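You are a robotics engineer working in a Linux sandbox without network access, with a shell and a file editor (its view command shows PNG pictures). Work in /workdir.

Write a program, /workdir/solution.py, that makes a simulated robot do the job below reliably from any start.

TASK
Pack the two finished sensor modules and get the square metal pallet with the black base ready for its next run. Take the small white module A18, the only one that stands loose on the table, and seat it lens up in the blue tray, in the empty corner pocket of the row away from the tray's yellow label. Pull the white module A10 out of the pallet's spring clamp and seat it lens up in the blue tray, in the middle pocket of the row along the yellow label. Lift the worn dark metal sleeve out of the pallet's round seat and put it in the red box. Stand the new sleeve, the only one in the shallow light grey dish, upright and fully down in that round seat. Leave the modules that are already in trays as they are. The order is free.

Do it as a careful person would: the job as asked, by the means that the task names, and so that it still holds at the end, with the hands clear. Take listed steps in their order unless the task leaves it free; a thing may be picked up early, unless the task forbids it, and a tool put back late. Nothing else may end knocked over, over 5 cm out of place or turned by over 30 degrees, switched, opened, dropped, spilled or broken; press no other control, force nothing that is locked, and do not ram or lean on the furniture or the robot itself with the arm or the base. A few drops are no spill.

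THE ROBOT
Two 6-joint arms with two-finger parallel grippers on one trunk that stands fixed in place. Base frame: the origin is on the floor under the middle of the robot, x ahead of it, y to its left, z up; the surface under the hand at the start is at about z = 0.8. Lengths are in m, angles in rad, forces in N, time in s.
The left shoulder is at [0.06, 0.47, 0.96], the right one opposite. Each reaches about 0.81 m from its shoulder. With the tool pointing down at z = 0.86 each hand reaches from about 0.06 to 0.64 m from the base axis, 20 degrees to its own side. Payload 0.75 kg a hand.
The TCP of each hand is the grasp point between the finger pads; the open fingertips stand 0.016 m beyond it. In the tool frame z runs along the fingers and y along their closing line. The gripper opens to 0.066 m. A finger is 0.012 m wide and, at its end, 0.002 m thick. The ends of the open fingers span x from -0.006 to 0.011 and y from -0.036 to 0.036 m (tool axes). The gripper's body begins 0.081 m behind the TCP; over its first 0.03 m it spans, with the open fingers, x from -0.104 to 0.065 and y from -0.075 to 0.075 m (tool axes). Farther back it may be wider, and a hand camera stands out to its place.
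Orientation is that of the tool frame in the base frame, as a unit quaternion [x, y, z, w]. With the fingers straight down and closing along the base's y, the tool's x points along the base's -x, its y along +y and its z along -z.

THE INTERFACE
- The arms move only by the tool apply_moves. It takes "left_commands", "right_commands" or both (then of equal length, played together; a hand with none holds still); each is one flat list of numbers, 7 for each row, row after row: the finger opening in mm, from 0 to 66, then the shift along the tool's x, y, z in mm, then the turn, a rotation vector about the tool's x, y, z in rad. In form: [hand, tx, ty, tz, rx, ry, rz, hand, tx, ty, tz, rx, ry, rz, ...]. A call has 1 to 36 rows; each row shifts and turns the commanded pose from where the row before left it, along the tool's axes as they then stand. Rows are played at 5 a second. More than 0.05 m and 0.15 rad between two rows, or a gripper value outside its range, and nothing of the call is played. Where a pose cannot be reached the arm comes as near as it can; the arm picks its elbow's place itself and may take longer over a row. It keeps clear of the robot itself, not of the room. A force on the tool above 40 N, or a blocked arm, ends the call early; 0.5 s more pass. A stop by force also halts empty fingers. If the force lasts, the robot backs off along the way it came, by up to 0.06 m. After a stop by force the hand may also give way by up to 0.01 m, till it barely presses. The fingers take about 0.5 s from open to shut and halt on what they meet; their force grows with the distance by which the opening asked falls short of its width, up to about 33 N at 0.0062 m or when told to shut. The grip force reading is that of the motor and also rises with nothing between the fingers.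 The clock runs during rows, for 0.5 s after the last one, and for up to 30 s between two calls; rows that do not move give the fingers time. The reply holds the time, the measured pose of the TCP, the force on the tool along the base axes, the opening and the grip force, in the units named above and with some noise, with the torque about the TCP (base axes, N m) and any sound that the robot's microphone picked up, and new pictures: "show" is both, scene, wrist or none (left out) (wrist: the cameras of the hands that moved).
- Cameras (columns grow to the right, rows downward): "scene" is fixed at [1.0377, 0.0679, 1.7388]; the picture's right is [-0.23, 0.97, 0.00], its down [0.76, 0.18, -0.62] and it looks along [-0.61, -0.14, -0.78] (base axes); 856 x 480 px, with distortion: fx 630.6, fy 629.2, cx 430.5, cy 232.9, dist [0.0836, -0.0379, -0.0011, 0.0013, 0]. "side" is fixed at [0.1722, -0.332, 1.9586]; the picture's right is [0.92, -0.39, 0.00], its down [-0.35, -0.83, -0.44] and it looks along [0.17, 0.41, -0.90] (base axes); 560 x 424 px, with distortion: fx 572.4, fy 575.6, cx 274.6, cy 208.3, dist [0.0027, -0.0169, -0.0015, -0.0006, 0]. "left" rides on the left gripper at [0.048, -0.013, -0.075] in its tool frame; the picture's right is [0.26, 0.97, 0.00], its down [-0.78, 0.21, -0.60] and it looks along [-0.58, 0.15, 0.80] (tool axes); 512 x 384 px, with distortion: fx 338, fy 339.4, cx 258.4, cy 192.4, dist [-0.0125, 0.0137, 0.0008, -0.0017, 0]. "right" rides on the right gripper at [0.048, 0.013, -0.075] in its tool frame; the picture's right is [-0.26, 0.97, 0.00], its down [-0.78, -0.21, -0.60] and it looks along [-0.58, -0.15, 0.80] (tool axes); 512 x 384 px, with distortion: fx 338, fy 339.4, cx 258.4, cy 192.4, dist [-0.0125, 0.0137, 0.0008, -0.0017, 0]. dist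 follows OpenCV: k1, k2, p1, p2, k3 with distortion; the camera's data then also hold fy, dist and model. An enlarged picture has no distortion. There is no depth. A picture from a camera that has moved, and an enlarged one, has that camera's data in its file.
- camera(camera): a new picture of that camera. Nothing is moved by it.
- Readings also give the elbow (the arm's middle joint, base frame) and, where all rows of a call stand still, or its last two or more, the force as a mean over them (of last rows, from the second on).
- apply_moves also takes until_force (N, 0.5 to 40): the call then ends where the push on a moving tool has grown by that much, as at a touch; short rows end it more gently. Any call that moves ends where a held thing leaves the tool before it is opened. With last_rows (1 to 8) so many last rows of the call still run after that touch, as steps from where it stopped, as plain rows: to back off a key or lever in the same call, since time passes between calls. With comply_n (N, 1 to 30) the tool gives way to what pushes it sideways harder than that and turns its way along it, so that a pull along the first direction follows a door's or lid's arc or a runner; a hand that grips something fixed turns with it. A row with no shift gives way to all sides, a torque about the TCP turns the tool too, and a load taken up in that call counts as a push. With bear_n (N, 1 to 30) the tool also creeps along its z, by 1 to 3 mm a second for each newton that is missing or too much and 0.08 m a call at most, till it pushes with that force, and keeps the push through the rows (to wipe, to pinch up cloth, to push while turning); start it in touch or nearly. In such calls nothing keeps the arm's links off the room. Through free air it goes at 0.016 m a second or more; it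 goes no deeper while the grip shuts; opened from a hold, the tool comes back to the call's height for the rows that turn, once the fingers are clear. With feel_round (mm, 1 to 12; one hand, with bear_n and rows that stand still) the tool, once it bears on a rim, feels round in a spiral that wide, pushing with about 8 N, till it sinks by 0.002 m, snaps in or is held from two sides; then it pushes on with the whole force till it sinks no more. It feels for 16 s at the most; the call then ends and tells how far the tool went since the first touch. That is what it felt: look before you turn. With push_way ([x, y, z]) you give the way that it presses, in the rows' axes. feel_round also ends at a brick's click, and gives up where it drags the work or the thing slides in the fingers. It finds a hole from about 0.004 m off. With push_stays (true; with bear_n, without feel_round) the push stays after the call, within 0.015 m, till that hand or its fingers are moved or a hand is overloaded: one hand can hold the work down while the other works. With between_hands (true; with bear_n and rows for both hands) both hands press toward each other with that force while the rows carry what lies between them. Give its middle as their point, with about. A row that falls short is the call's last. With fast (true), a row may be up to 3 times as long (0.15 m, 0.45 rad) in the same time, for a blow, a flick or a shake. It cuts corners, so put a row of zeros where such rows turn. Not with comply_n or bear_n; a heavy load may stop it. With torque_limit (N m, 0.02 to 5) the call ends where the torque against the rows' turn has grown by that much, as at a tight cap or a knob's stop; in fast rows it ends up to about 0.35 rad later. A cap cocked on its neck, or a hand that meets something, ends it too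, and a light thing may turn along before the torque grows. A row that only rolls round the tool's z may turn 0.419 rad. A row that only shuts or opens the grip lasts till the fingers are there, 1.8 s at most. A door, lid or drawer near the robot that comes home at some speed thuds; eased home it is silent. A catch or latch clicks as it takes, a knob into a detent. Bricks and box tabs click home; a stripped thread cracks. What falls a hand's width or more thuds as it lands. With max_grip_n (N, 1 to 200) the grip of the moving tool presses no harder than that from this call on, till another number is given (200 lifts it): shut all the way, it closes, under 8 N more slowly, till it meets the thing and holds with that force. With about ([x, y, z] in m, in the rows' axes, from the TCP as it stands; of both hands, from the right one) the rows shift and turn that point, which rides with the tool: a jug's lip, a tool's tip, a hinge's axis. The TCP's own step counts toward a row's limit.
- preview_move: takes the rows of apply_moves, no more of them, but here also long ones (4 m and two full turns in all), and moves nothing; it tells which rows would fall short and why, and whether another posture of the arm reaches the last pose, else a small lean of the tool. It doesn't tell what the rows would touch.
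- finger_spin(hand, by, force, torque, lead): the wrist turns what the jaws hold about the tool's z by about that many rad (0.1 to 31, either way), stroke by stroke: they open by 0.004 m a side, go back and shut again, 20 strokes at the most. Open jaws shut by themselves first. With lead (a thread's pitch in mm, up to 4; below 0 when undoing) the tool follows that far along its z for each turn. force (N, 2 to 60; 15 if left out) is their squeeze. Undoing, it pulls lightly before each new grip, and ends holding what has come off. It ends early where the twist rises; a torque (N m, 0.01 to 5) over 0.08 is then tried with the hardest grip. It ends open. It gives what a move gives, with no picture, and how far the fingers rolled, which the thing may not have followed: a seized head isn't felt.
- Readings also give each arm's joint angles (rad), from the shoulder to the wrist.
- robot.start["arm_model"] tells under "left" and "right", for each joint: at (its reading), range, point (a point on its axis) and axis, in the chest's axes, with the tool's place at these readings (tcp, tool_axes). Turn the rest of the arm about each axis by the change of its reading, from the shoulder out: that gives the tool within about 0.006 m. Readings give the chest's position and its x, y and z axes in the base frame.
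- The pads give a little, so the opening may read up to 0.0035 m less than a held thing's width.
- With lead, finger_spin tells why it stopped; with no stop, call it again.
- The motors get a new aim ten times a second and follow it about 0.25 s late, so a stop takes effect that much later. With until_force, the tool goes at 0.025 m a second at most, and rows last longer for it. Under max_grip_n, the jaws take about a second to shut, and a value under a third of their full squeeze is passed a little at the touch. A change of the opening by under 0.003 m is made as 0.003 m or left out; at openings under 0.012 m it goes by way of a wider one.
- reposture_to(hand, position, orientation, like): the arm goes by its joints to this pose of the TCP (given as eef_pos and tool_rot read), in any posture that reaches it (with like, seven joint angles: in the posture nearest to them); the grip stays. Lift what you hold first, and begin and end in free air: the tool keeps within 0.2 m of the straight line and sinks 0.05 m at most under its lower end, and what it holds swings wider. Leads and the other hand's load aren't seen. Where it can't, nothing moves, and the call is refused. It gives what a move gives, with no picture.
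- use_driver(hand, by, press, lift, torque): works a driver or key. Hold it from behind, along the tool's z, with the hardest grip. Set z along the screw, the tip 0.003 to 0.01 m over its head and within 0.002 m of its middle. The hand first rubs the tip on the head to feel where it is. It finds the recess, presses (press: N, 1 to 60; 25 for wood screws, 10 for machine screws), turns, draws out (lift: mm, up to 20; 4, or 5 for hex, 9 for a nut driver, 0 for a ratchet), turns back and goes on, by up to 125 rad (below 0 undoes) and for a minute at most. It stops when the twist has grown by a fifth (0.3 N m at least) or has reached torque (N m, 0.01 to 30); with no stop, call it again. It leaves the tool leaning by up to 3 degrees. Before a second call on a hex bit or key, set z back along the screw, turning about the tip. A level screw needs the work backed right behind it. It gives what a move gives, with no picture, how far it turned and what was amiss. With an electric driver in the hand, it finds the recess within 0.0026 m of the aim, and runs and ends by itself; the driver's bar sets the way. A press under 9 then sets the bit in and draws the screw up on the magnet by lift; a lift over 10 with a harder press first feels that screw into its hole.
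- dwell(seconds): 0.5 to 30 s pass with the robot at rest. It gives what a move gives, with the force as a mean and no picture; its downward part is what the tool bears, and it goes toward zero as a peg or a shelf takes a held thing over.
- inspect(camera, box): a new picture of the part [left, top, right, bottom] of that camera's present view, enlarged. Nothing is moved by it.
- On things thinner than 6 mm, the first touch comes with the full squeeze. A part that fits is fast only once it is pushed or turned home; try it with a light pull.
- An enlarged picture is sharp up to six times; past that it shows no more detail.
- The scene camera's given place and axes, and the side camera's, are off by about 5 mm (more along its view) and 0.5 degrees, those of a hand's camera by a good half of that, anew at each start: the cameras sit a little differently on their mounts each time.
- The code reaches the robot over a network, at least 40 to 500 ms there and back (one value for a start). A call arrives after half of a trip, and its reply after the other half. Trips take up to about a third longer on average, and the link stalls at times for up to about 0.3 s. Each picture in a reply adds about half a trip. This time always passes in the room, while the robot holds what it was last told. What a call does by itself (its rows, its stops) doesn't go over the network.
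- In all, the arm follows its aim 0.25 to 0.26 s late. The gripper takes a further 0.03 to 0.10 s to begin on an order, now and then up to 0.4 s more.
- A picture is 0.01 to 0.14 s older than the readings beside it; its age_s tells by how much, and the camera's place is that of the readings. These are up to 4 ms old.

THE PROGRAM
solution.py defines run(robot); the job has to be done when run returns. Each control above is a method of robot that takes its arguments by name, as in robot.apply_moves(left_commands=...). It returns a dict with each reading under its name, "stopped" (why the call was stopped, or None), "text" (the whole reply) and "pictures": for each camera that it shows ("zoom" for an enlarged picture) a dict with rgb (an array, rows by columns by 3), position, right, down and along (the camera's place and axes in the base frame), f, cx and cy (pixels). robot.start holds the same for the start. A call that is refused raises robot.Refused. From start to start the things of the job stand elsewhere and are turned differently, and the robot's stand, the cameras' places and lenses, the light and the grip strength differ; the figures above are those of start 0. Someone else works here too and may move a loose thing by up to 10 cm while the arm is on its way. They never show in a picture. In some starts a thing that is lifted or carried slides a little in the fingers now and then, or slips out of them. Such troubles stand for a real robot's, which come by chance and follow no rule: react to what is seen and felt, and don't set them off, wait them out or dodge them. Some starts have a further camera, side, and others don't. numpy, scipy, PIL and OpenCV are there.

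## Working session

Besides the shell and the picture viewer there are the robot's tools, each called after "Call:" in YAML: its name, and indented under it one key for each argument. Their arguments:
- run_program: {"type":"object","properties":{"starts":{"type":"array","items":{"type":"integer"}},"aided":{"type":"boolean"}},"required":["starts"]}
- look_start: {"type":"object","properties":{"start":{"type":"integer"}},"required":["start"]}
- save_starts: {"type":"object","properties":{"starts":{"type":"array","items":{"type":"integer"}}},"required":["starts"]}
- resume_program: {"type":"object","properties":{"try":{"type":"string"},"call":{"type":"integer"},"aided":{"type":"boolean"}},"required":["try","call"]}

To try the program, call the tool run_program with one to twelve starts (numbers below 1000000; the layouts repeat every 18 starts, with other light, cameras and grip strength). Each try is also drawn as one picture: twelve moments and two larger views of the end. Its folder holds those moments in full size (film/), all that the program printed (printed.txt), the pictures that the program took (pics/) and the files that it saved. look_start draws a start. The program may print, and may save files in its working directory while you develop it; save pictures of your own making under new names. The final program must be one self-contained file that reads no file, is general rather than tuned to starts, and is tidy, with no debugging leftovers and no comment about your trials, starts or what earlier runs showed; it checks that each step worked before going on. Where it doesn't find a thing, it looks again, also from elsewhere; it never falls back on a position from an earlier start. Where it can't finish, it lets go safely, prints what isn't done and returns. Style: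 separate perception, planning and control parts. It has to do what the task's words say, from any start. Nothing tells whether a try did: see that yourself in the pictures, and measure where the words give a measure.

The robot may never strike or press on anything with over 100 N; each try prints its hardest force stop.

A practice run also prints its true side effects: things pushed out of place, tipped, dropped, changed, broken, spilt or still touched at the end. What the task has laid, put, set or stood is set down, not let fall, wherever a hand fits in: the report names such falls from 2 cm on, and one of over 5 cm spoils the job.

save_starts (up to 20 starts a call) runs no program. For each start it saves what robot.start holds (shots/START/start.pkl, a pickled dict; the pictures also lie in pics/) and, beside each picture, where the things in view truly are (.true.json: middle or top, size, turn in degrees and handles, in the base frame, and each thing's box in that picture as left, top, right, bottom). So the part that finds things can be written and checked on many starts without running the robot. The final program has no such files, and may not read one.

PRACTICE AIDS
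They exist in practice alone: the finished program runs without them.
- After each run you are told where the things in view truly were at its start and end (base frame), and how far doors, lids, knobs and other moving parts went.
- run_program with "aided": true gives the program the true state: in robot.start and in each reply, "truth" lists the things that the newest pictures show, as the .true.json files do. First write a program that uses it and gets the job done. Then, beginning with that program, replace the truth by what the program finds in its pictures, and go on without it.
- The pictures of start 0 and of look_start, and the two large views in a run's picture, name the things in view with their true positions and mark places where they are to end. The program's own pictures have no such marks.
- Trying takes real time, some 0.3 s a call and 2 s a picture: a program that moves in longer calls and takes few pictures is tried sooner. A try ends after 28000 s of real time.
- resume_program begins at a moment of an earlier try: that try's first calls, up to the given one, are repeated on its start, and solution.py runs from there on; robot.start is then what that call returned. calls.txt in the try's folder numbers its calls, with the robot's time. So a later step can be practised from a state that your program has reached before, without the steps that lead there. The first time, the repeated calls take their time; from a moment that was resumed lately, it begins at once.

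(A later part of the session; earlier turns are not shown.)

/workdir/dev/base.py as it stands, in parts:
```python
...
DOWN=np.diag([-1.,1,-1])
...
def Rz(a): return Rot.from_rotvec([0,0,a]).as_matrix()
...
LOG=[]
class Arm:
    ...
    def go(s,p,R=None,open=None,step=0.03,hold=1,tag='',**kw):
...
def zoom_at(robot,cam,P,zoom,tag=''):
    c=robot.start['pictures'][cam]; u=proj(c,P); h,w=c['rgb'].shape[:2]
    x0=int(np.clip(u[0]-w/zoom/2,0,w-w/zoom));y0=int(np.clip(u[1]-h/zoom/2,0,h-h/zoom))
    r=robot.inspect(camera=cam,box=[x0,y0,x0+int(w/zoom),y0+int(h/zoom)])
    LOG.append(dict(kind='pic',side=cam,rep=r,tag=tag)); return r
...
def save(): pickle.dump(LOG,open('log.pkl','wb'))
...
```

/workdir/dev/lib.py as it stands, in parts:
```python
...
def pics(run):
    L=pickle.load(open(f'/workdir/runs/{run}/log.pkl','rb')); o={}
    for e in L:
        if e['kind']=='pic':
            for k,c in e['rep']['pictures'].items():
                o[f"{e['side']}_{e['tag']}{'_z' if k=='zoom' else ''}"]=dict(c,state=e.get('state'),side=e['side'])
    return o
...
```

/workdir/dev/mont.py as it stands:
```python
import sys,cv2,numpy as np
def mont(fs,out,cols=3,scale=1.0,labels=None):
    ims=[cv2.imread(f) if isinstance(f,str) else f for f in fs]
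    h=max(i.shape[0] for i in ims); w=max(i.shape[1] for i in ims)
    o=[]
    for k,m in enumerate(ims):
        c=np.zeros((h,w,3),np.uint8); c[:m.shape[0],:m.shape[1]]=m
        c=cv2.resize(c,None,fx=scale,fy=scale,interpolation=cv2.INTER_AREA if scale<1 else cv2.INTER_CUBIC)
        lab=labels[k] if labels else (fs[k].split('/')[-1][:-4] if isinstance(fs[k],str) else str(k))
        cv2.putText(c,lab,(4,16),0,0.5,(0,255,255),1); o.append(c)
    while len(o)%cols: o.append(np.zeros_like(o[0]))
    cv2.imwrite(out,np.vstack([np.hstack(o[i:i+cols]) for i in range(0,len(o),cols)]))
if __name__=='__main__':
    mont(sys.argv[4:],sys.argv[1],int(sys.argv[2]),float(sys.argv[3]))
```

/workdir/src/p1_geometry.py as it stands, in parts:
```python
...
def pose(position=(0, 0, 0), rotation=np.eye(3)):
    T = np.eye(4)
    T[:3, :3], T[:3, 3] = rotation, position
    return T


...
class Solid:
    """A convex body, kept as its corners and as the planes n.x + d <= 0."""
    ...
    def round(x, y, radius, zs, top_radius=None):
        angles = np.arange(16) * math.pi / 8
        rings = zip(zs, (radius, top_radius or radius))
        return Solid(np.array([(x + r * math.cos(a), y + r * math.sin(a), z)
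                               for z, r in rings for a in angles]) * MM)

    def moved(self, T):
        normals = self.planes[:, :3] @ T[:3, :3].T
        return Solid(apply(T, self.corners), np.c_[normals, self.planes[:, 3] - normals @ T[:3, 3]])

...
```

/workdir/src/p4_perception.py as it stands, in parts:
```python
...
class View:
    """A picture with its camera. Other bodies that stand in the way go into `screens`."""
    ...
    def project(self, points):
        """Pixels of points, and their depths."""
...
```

View /workdir/v/a.png

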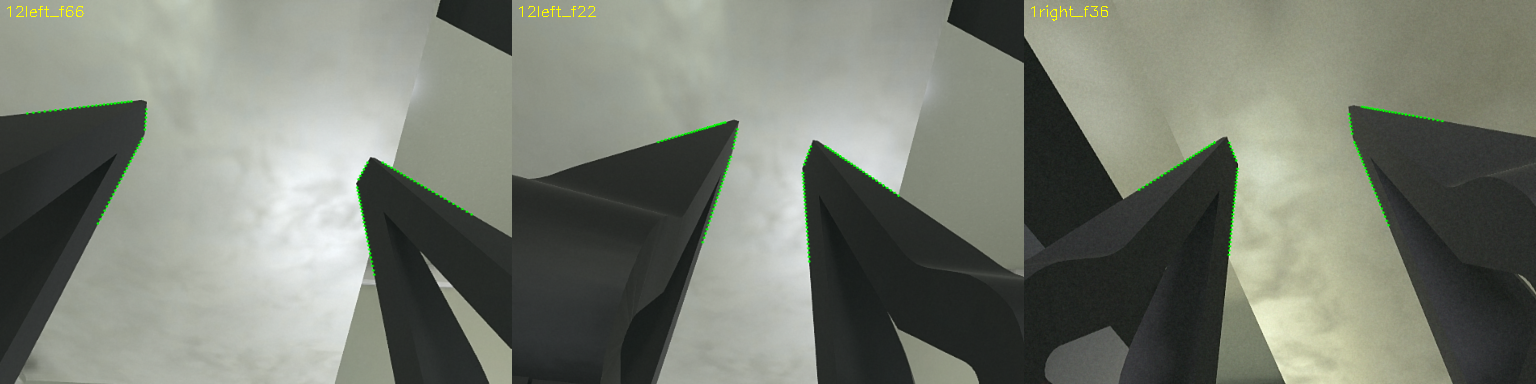

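```bash
cd /workdir && python3 dev/mont.py v/a.png 2 1 shots/10/pics/000_scene.png shots/7/pics/000_scene.png shots/17/pics/000_scene.png shots/3/pics/000_scene.png shots/4/pics/000_scene.png shots/6/pics/000_scene.png
```

```text
(no output)
```

View /workdir/v/a.png

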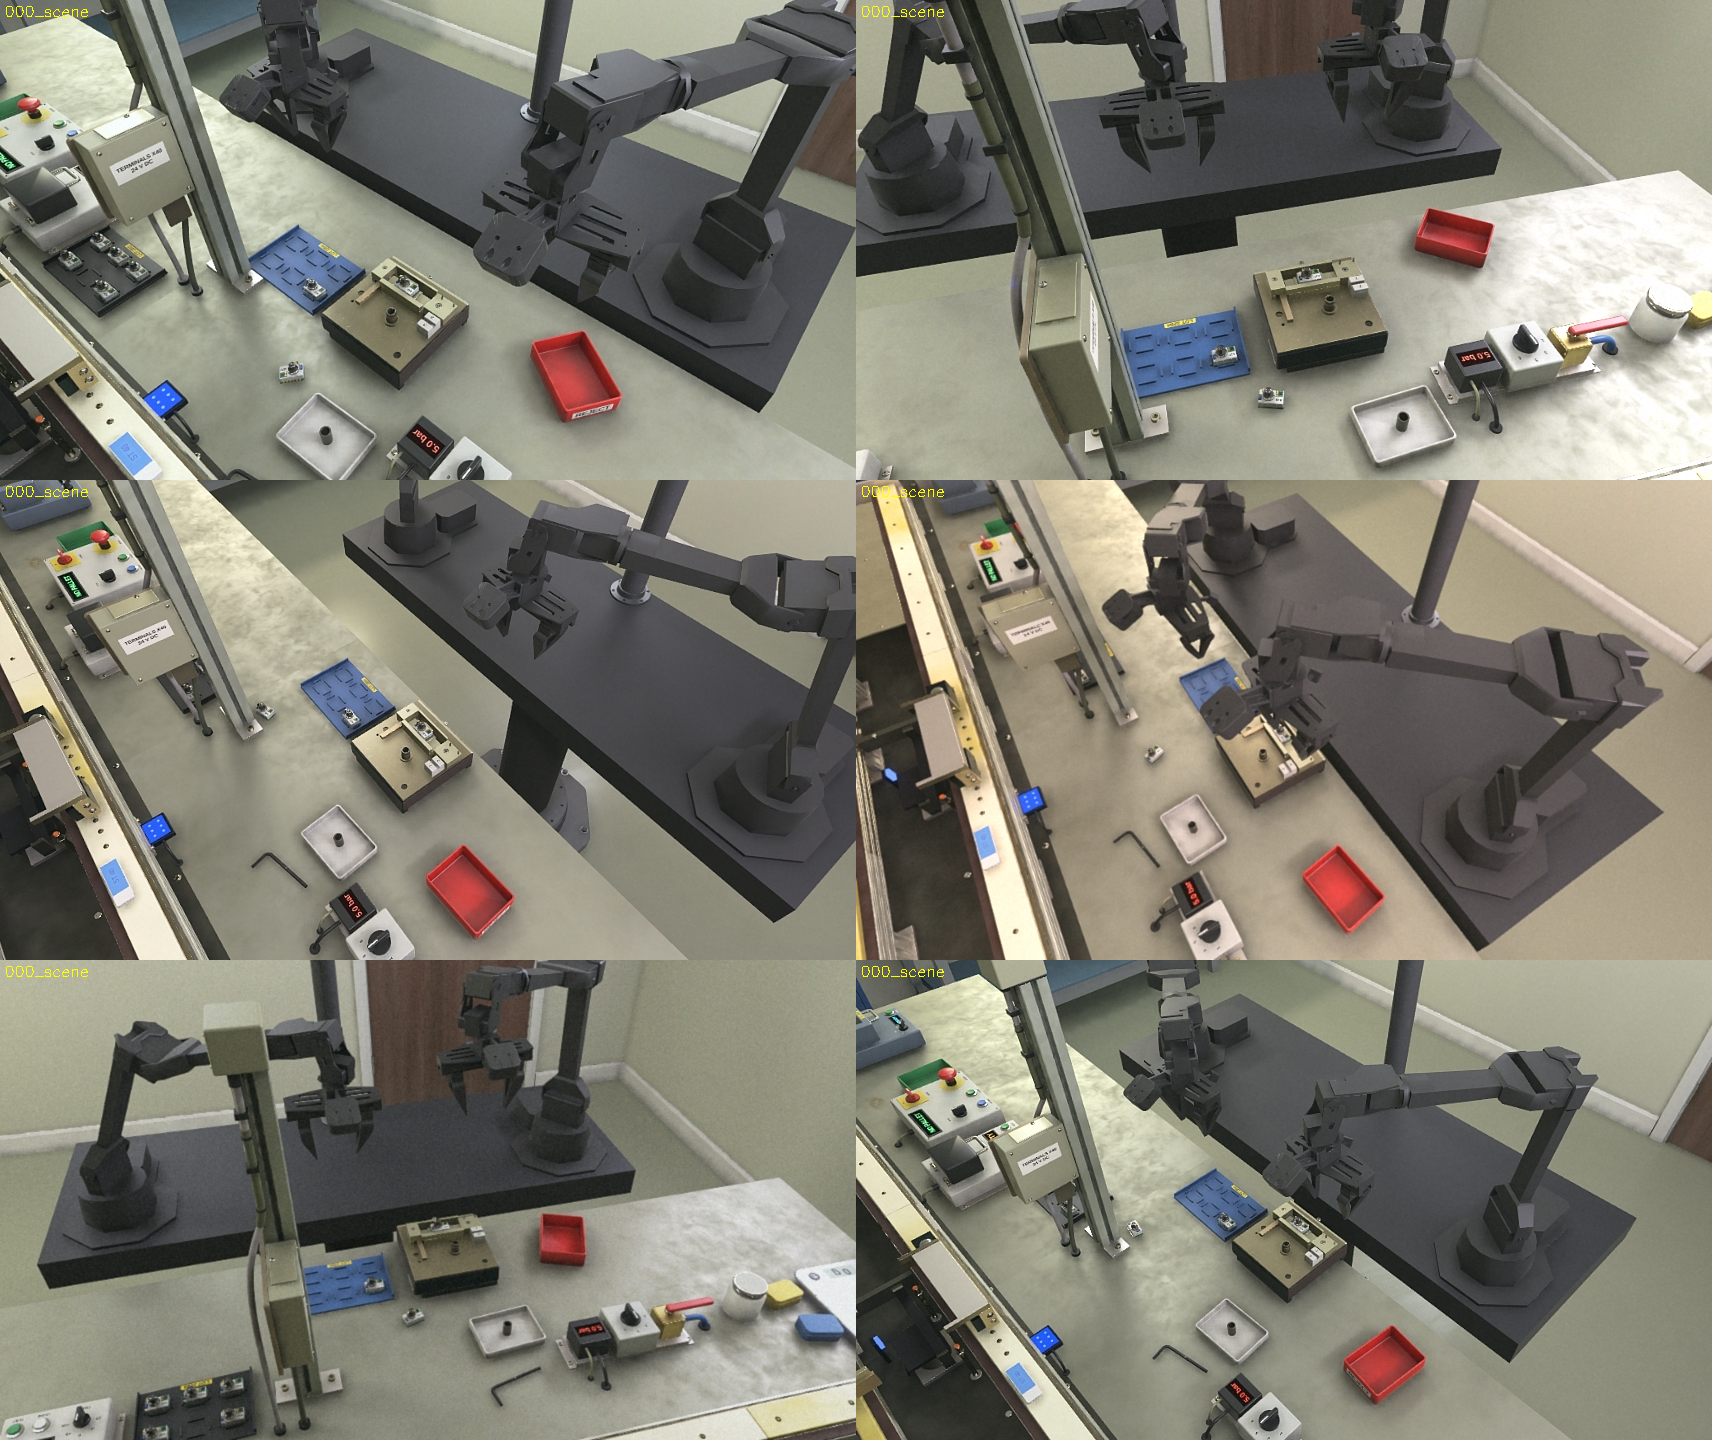

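```bash
cd /workdir/dev && cat > t2.py <<'E'
from ba import *
def knob(i):
    for cam in ('scene','side','left','right'):
        f=f'/workdir/shots/{i}/pics/000_{cam}.true.json'
        if os.path.exists(f):
            for t in json.load(open(f))['things']:
                if t['name']=='pressure knob': return np.array(t['centre'])
                if t['name']=='nest switch': ns=np.array(t['centre'])
    return ns+[-0.01,1.02,0]
def ortho(v,c,z,half,res):
    n=int(2*half/res); g=(np.arange(n)+.5)*res-half
    X,Y=np.meshgrid(c[0]+g,c[1]+g,indexing='ij'); px,_=v.project(np.stack([X,Y,np.full_like(X,z)],-1))
    im=cv2.remap(v.rgb[...,::-1].copy(),px.astype(np.float32),None,cv2.INTER_CUBIC)
    for k in np.arange(-half,half,0.02):
        j=int((k+half)/res); im[j,::6]=(0,255,255); im[::6,j]=(0,255,255)
    return im
def sview(i,cam='scene'): return View(pickle.load(open(f'/workdir/shots/{i}/start.pkl','rb'))['pictures'][cam])
if __name__=='__main__':
    print([(i,knob(i)[:2].tolist()) for i in range(18)])
    L=[(10,'scene'),(7,'scene'),(4,'scene'),(12,'scene'),(10,'side'),(7,'side'),(4,'side'),(12,'side')]
    mont([ortho(sview(i,c),knob(i)+[0,-.5,0],.803,.1,.0005) for i,c in L],'../v/a.png',4,1,[str(l) for l in L])
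E
python3 t2.py
```

```text
Traceback (most recent call last):
  File "/workdir/dev/t2.py", line 19, in <module>
    print([(i,knob(i)[:2].tolist()) for i in range(18)])
              ~~~~^^^
  File "/workdir/dev/t2.py", line 9, in knob
    return ns+[-0.01,1.02,0]
           ^^
UnboundLocalError: cannot access local variable 'ns' where it is not associated with a value
```

View /workdir/v/a.png

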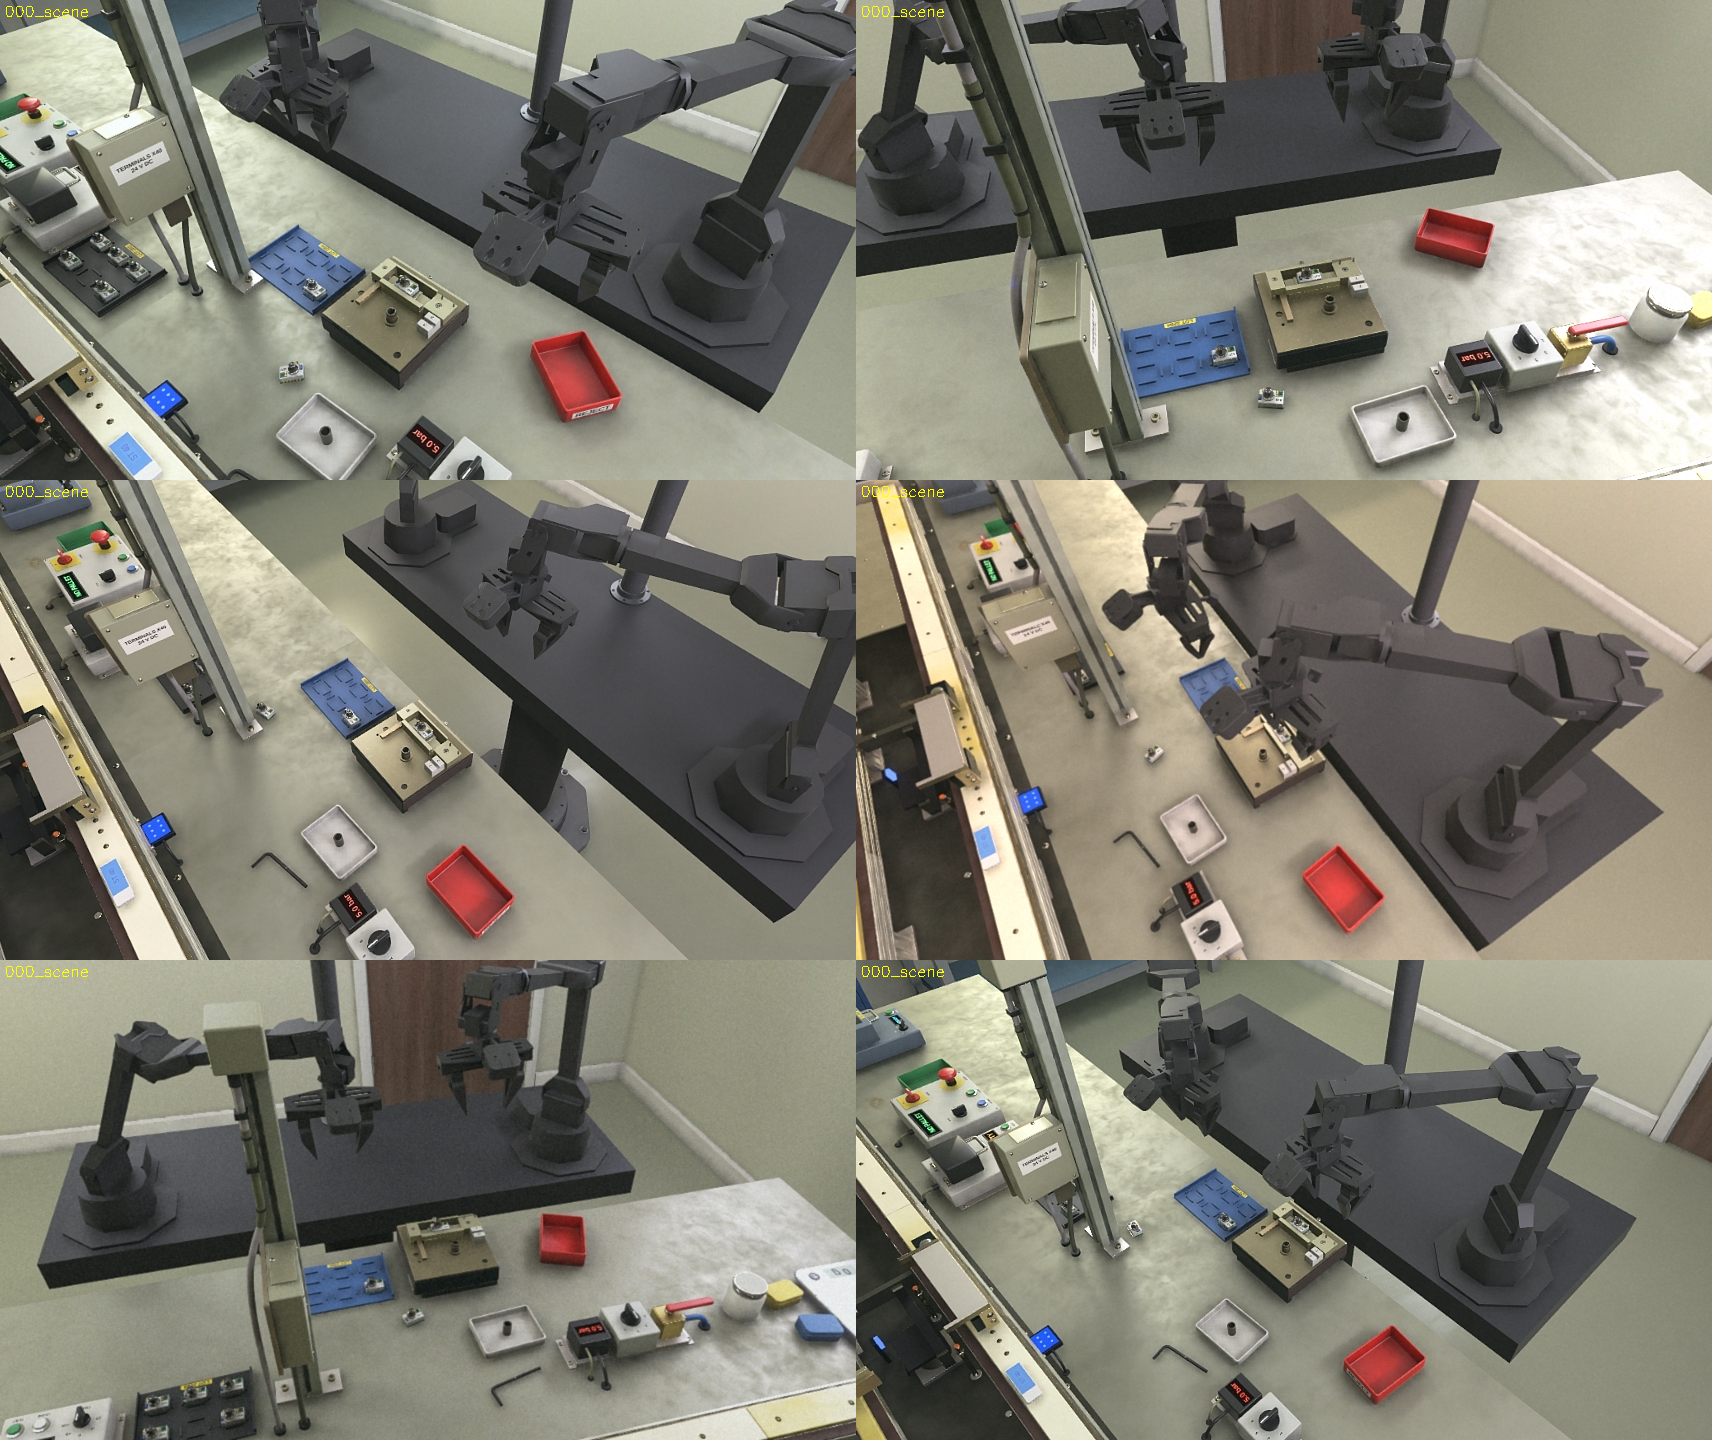

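```bash
cd /workdir/dev && python3 - <<'E'
s=open('t2.py').read()
a=s.index('def knob'); b=s.index('def ortho')
s=s[:a]+'''def knob(i):
    K={'pressure knob':(0,0),'air valve lever':(0,-.101),'alcohol dispenser':(.02,-.23),'nest switch':(-.01,1.02),'store button':(.043,.892),'test button':(.043,.925),'feed button':(.041,1.075)}
    for f in glob.glob(f'/workdir/shots/{i}/pics/*.true.json'):
        for t in json.load(open(f))['things']:
            if t['name'] in K: return np.array(t['centre'])*(1,1,0)+(*K[t['name']],0)
    return np.array([np.nan]*3)
'''+s[b:]
open('t2.py','w').write(s)
E
python3 t2.py
```

```text
[(0, [0.5850000000000001, 0.37]), (1, [nan, nan]), (2, [nan, nan]), (3, [0.535, 0.37]), (4, [0.585, 0.37]), (5, [0.535, 0.37]), (6, [0.585, 0.42]), (7, [0.635, 0.37]), (8, [0.5850000000000001, 0.37]), (9, [0.535, 0.37]), (10, [0.535, 0.37]), (11, [0.585, 0.17]), (12, [0.535, 0.37]), (13, [0.585, 0.32]), (14, [0.585, 0.32]), (15, [0.585, 0.17]), (16, [0.635, 0.42]), (17, [0.685, 0.2699999999999999])]
```

View /workdir/v/a.png

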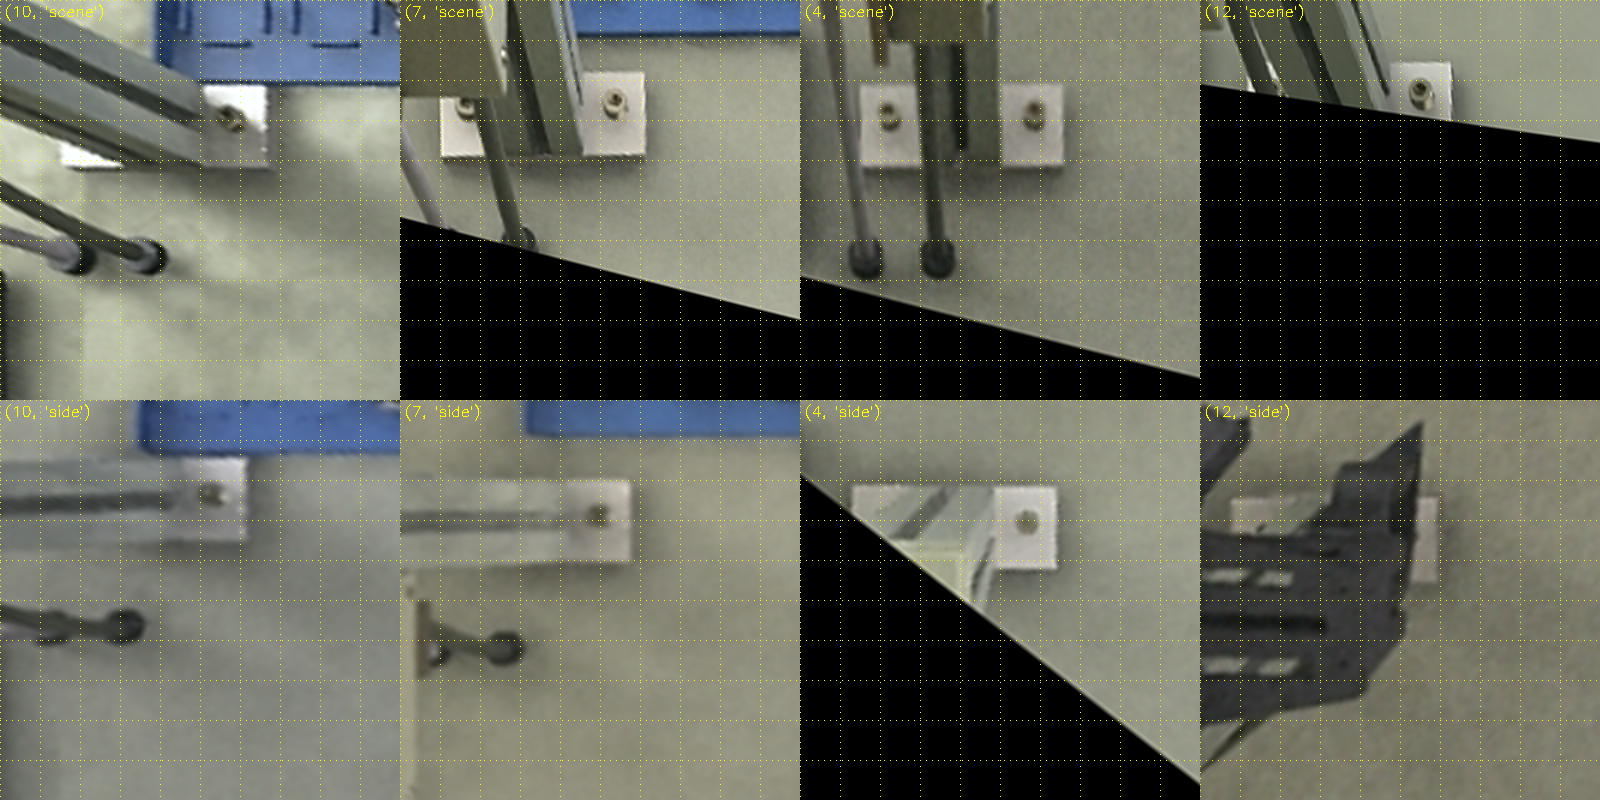

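```bash
cd /workdir && python3 dev/mont.py v/a.png 2 1 runs/005_start12/x/scene_grip{0,-45,-90,-180}_z.png && echo ok
```

```text
ok
```

View /workdir/v/a.png

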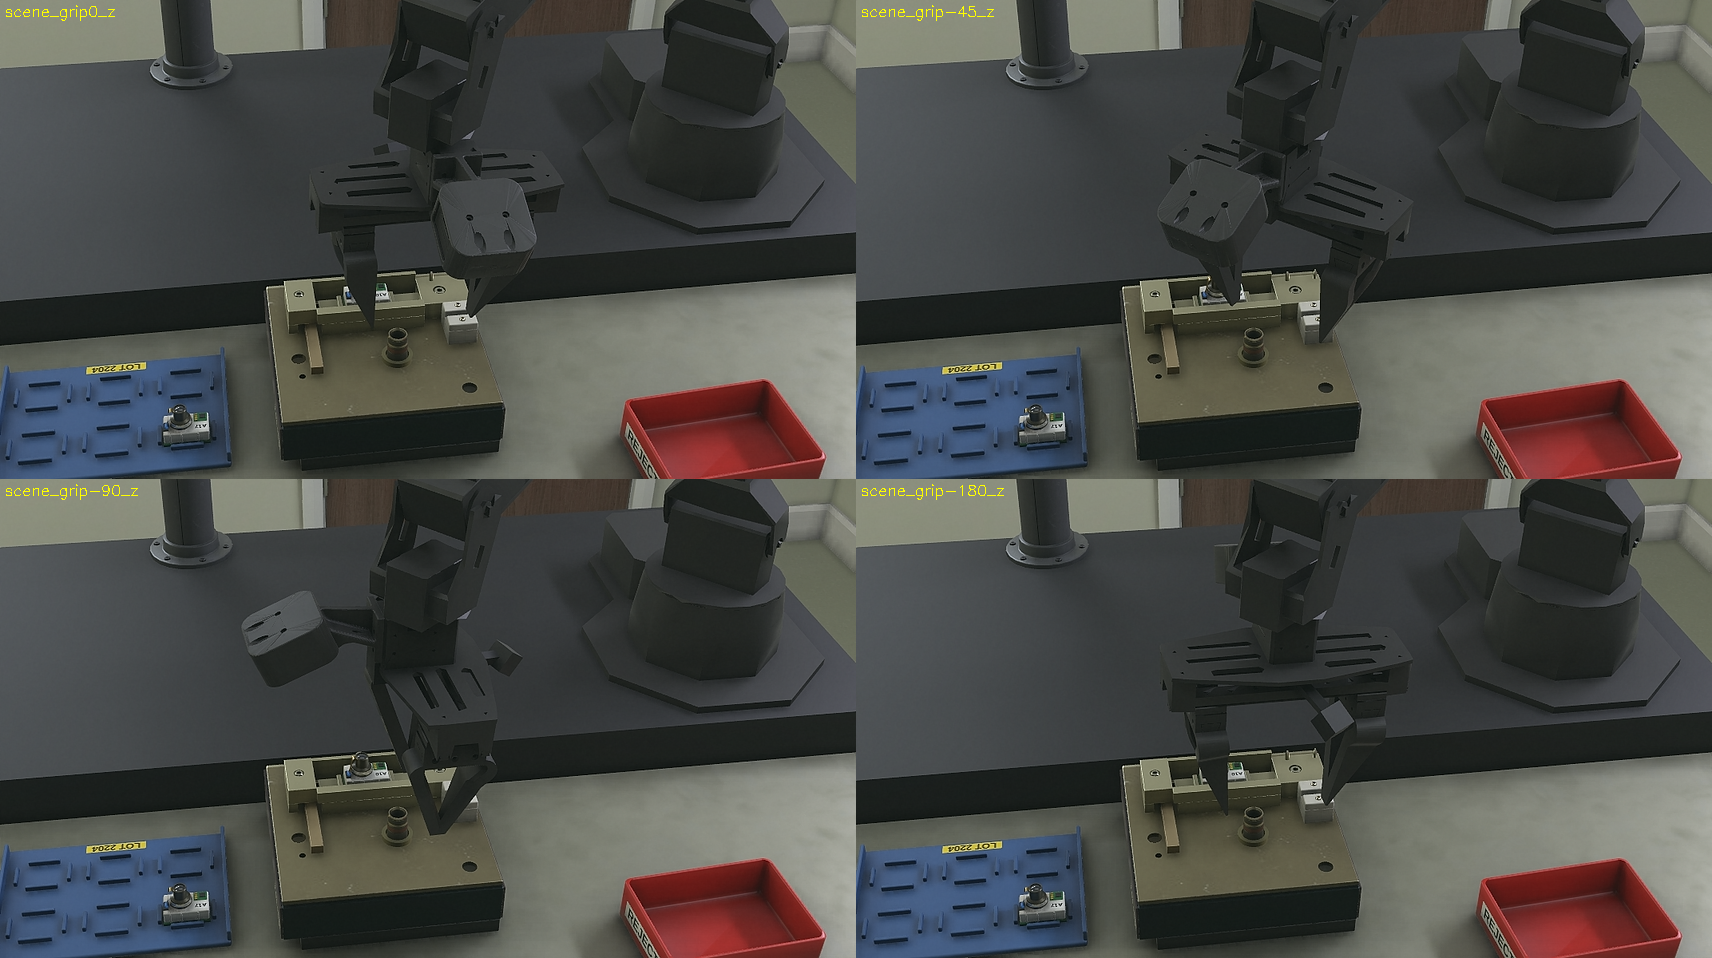

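```bash
cd /workdir && cat > dev/e5.py <<'E'
def run(robot):
    a=Arm(robot,'left'); b=Arm(robot,'right')
    b.go([0.22,-0.45,1.1],DOWN)
    eye=np.array(robot.start['pictures']['scene']['position'])
    M=np.array([0.55,0.27,1.07]); ray=M-eye; ray/=np.linalg.norm(ray)
    z=np.array([0,0,-1.]); z-=ray*(z@ray); z/=np.linalg.norm(z)
    x=ray; y=np.cross(z,x); R0=np.array([x,y,z]).T
    a.go([0.45,0.3,1.1],DOWN)
    for roll in (0,90,-90,-150):
        R=R0@Rz(math.radians(roll))
        if roll==-90: a.go(M+0.09*z,R0)
        a.go(M+0.09*z,R,open=40,hold=3)
        zoom_at(robot,'scene',M,1.6,'hull%d'%roll); LOG[-1]['state']=a.last
    save()
E
cat dev/base.py dev/e5.py > solution.py
```

```text
(no output)
```

Call:
run_program:
  starts: [12]
  aided: true

```text
start 12: the program ran to its end; ended at 25 s after 11 calls; force stops 0; side effects: none; picture: runs/006_start12/film.png
truly, at the start (base frame, m): sensor module middle [0.411, 0.008, 0.814], turned 11.0 degrees; blue module tray back right pocket top [0.316, -0.124, 0.805], turned -90.0 degrees; sensor module middle [0.249, 0.126, 0.872], turned -90.0 degrees; blue module tray front middle pocket top [0.262, -0.07, 0.805], turned -90.0 degrees; worn lens sleeve middle [0.3, 0.142, 0.858], turned -90.0 degrees; red reject box middle [0.389, 0.359, 0.817], turned 4.0 degrees; lens sleeve middle [0.474, 0.185, 0.815], turned -90.0 degrees; round pallet seat top [0.3, 0.142, 0.847], turned -90.0 degrees; pressure knob middle [0.535, 0.37, 0.866], turned to 0.0 degrees (shut -90.0, open 45.0); sensor module middle [0.316, -0.016, 0.819], turned -90.0 degrees; blue module tray middle [0.289, -0.07, 0.807], turned -90.0 degrees; nest jaw middle [0.259, 0.095, 0.852], slid to 0.0004 (shut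 0.0, open 0.006); air valve lever middle [0.535, 0.471, 0.865], turned to 0.0 degrees (shut 0.0, open 90.0); sleeve dish middle [0.474, 0.185, 0.808], turned -86.0 degrees; workpiece pallet middle [0.279, 0.13, 0.835], turned -90.0 degrees; hex key middle [0.579, 0.17, 0.802], turned -78.0 degrees
truly, at the end (base frame, m): sensor module middle [0.411, 0.008, 0.814], turned 11.0 degrees; blue module tray back right pocket top [0.316, -0.124, 0.805], turned -90.0 degrees; sensor module middle [0.249, 0.126, 0.872], turned -90.0 degrees; blue module tray front middle pocket top [0.262, -0.07, 0.805], turned -90.0 degrees; worn lens sleeve middle [0.3, 0.142, 0.858], turned -90.0 degrees; red reject box middle [0.389, 0.359, 0.817], turned 4.0 degrees; lens sleeve middle [0.474, 0.185, 0.815], turned -90.0 degrees; round pallet seat top [0.3, 0.142, 0.847], turned -90.0 degrees; pressure knob middle [0.535, 0.37, 0.866], turned to 0.0 degrees (shut -90.0, open 45.0); hex key middle [0.579, 0.17, 0.802], turned -78.0 degrees; sleeve dish middle [0.474, 0.185, 0.808], turned -86.0 degrees; air valve lever middle [0.535, 0.471, 0.865], turned to 0.0 degrees (shut 0.0, open 90.0); trim dial middle [0.5, -0.468, 0.849], turned to 0.0 degrees (shut -90.0, open 90.0); workpiece pallet middle [0.279, 0.13, 0.835], turned -90.0 degrees; store button middle [0.492, -0.522, 0.843], slid to -0.0 (shut 0.0, open 0.003); test button middle [0.492, -0.555, 0.843], slid to -0.0 (shut 0.0, open 0.003)
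truly, parts that move: pressure knob turns from -90 (shut) to 45 (open) degrees: 0 at the start, 0 to 0 on the way, 0 at the end; nest jaw slides from 0 (shut) to 6 (open) mm: 0.4 at the start, 0.4 to 0.4 on the way, 0.4 at the end; air valve lever turns from 0 (shut) to 90 (open) degrees: 0 at the start, 0 to 0 on the way, 0 at the end; alcohol dispenser dish slides from 0 (shut) to 5 (open) mm: -0 at the start, -0 to -0 on the way, -0 at the end; trim dial turns from -90 (shut) to 90 (open) degrees: 0 at the start, 0 to 0 on the way, 0 at the end; store button slides from 0 (shut) to 3 (open) mm: -0 at the start, -0 to -0 on the way, -0 at the end; test button slides from 0 (shut) to 3 (open) mm: -0 at the start, -0 to -0 on the way, -0 at the end
```

```bash
cd /workdir/dev && cat > t3.py <<'E'
from ba import *
def hull(h,side=-1):
    S=[]
    for sg in (1,-1):
        F=lambda L:Solid(np.array([(x,sg*(h+t),z) for x,t,z in L])*MM)
        S.append(F([(x,t,15.5) for x in (-2.5,7.5) for t in (0,2)]+[(x,t,-40) for x in (-22,19) for t in (5.5,26)]))
        S.append(F([(x,t,z) for x in (-26,31) for t in (0,28) for z in (-40,-82)]))
    S.append(Solid.box((-32,38),(-75,75),(-81,-102)))
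    S.append(Solid.box((-30,20),(-20,20),(-100,-200)))
    S.append(Solid(np.array([(x,y,z) for x,z in [(-104,-95),(-62,-113),(-74,-140),(-116,-122)] for y in (-23,23)])*MM))
    S.append(Solid.box((42,65),(side*4,side*26),(-70,-93)))
    return S
def drawsolid(im,v,s,col=(0,255,255)):
    p,_=v.project(s.corners); cv2.polylines(im,[np.round(cv2.convexHull(p.astype(np.float32))*8).astype(np.int32)],True,col,1,cv2.LINE_AA,3)
if __name__=='__main__':
  P=pics('006_start12'); ims=[]
  for k,pic in P.items():
    st=pic['state']; T=pose(st['left_eef_pos'],Rotation.from_quat(st['left_tool_rot']).as_matrix())
    v=View(pic); im=v.rgb[...,::-1].copy(); im=(255*(im/255)**.6).astype(np.uint8)
    for s in hull(20): drawsolid(im,v,s.moved(T))
    ims.append(im)
  mont(ims,'../v/a.png',2,1,list(P)); print('ok')
E
python3 t3.py
```

```text
ok
```

View /workdir/v/a.png

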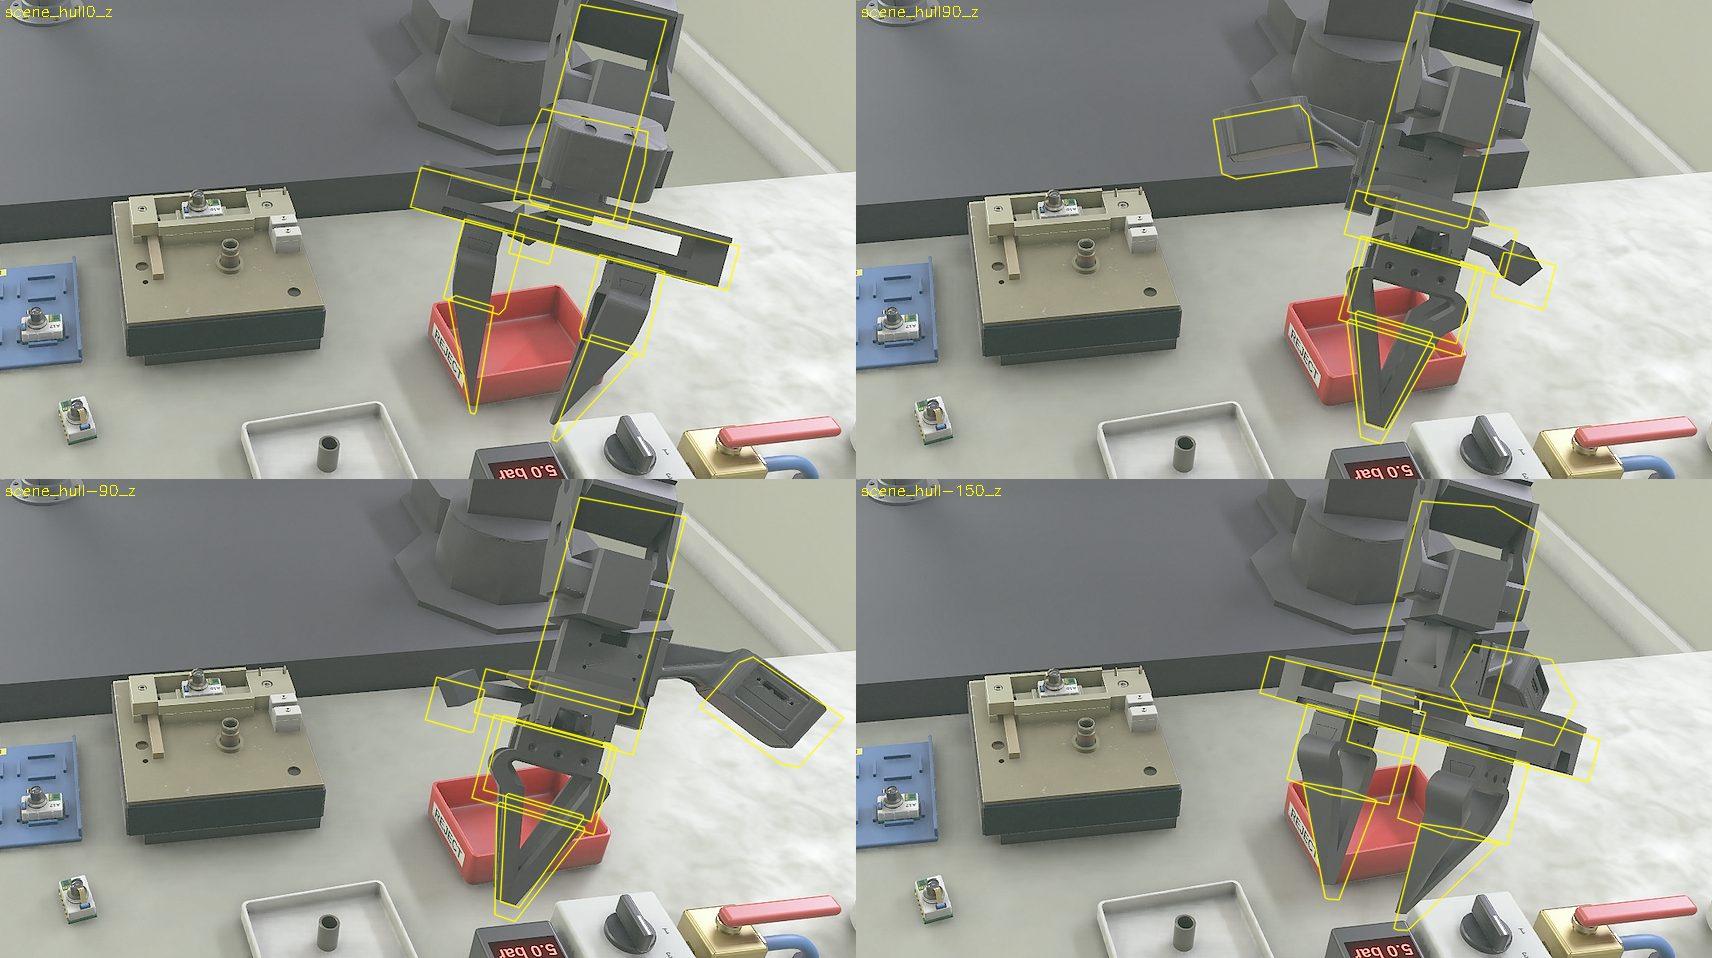

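```bash
cd /workdir && python3 dev/mont.py v/a.png 3 1 runs/005_start12/x/left_dish{30,-90}_z.png runs/005_start12/x/left_dish-150.png runs/005_start1/x/left_dish{-30,-150}_z.png runs/005_start1/x/left_dish30.png && python3 dev/mont.py v/b.png 2 0.75 runs/005_start12/x/scene_{box,dish}_z.png runs/005_start1/x/scene_{box,dish}_z.png && echo ok
```

```text
ok
```

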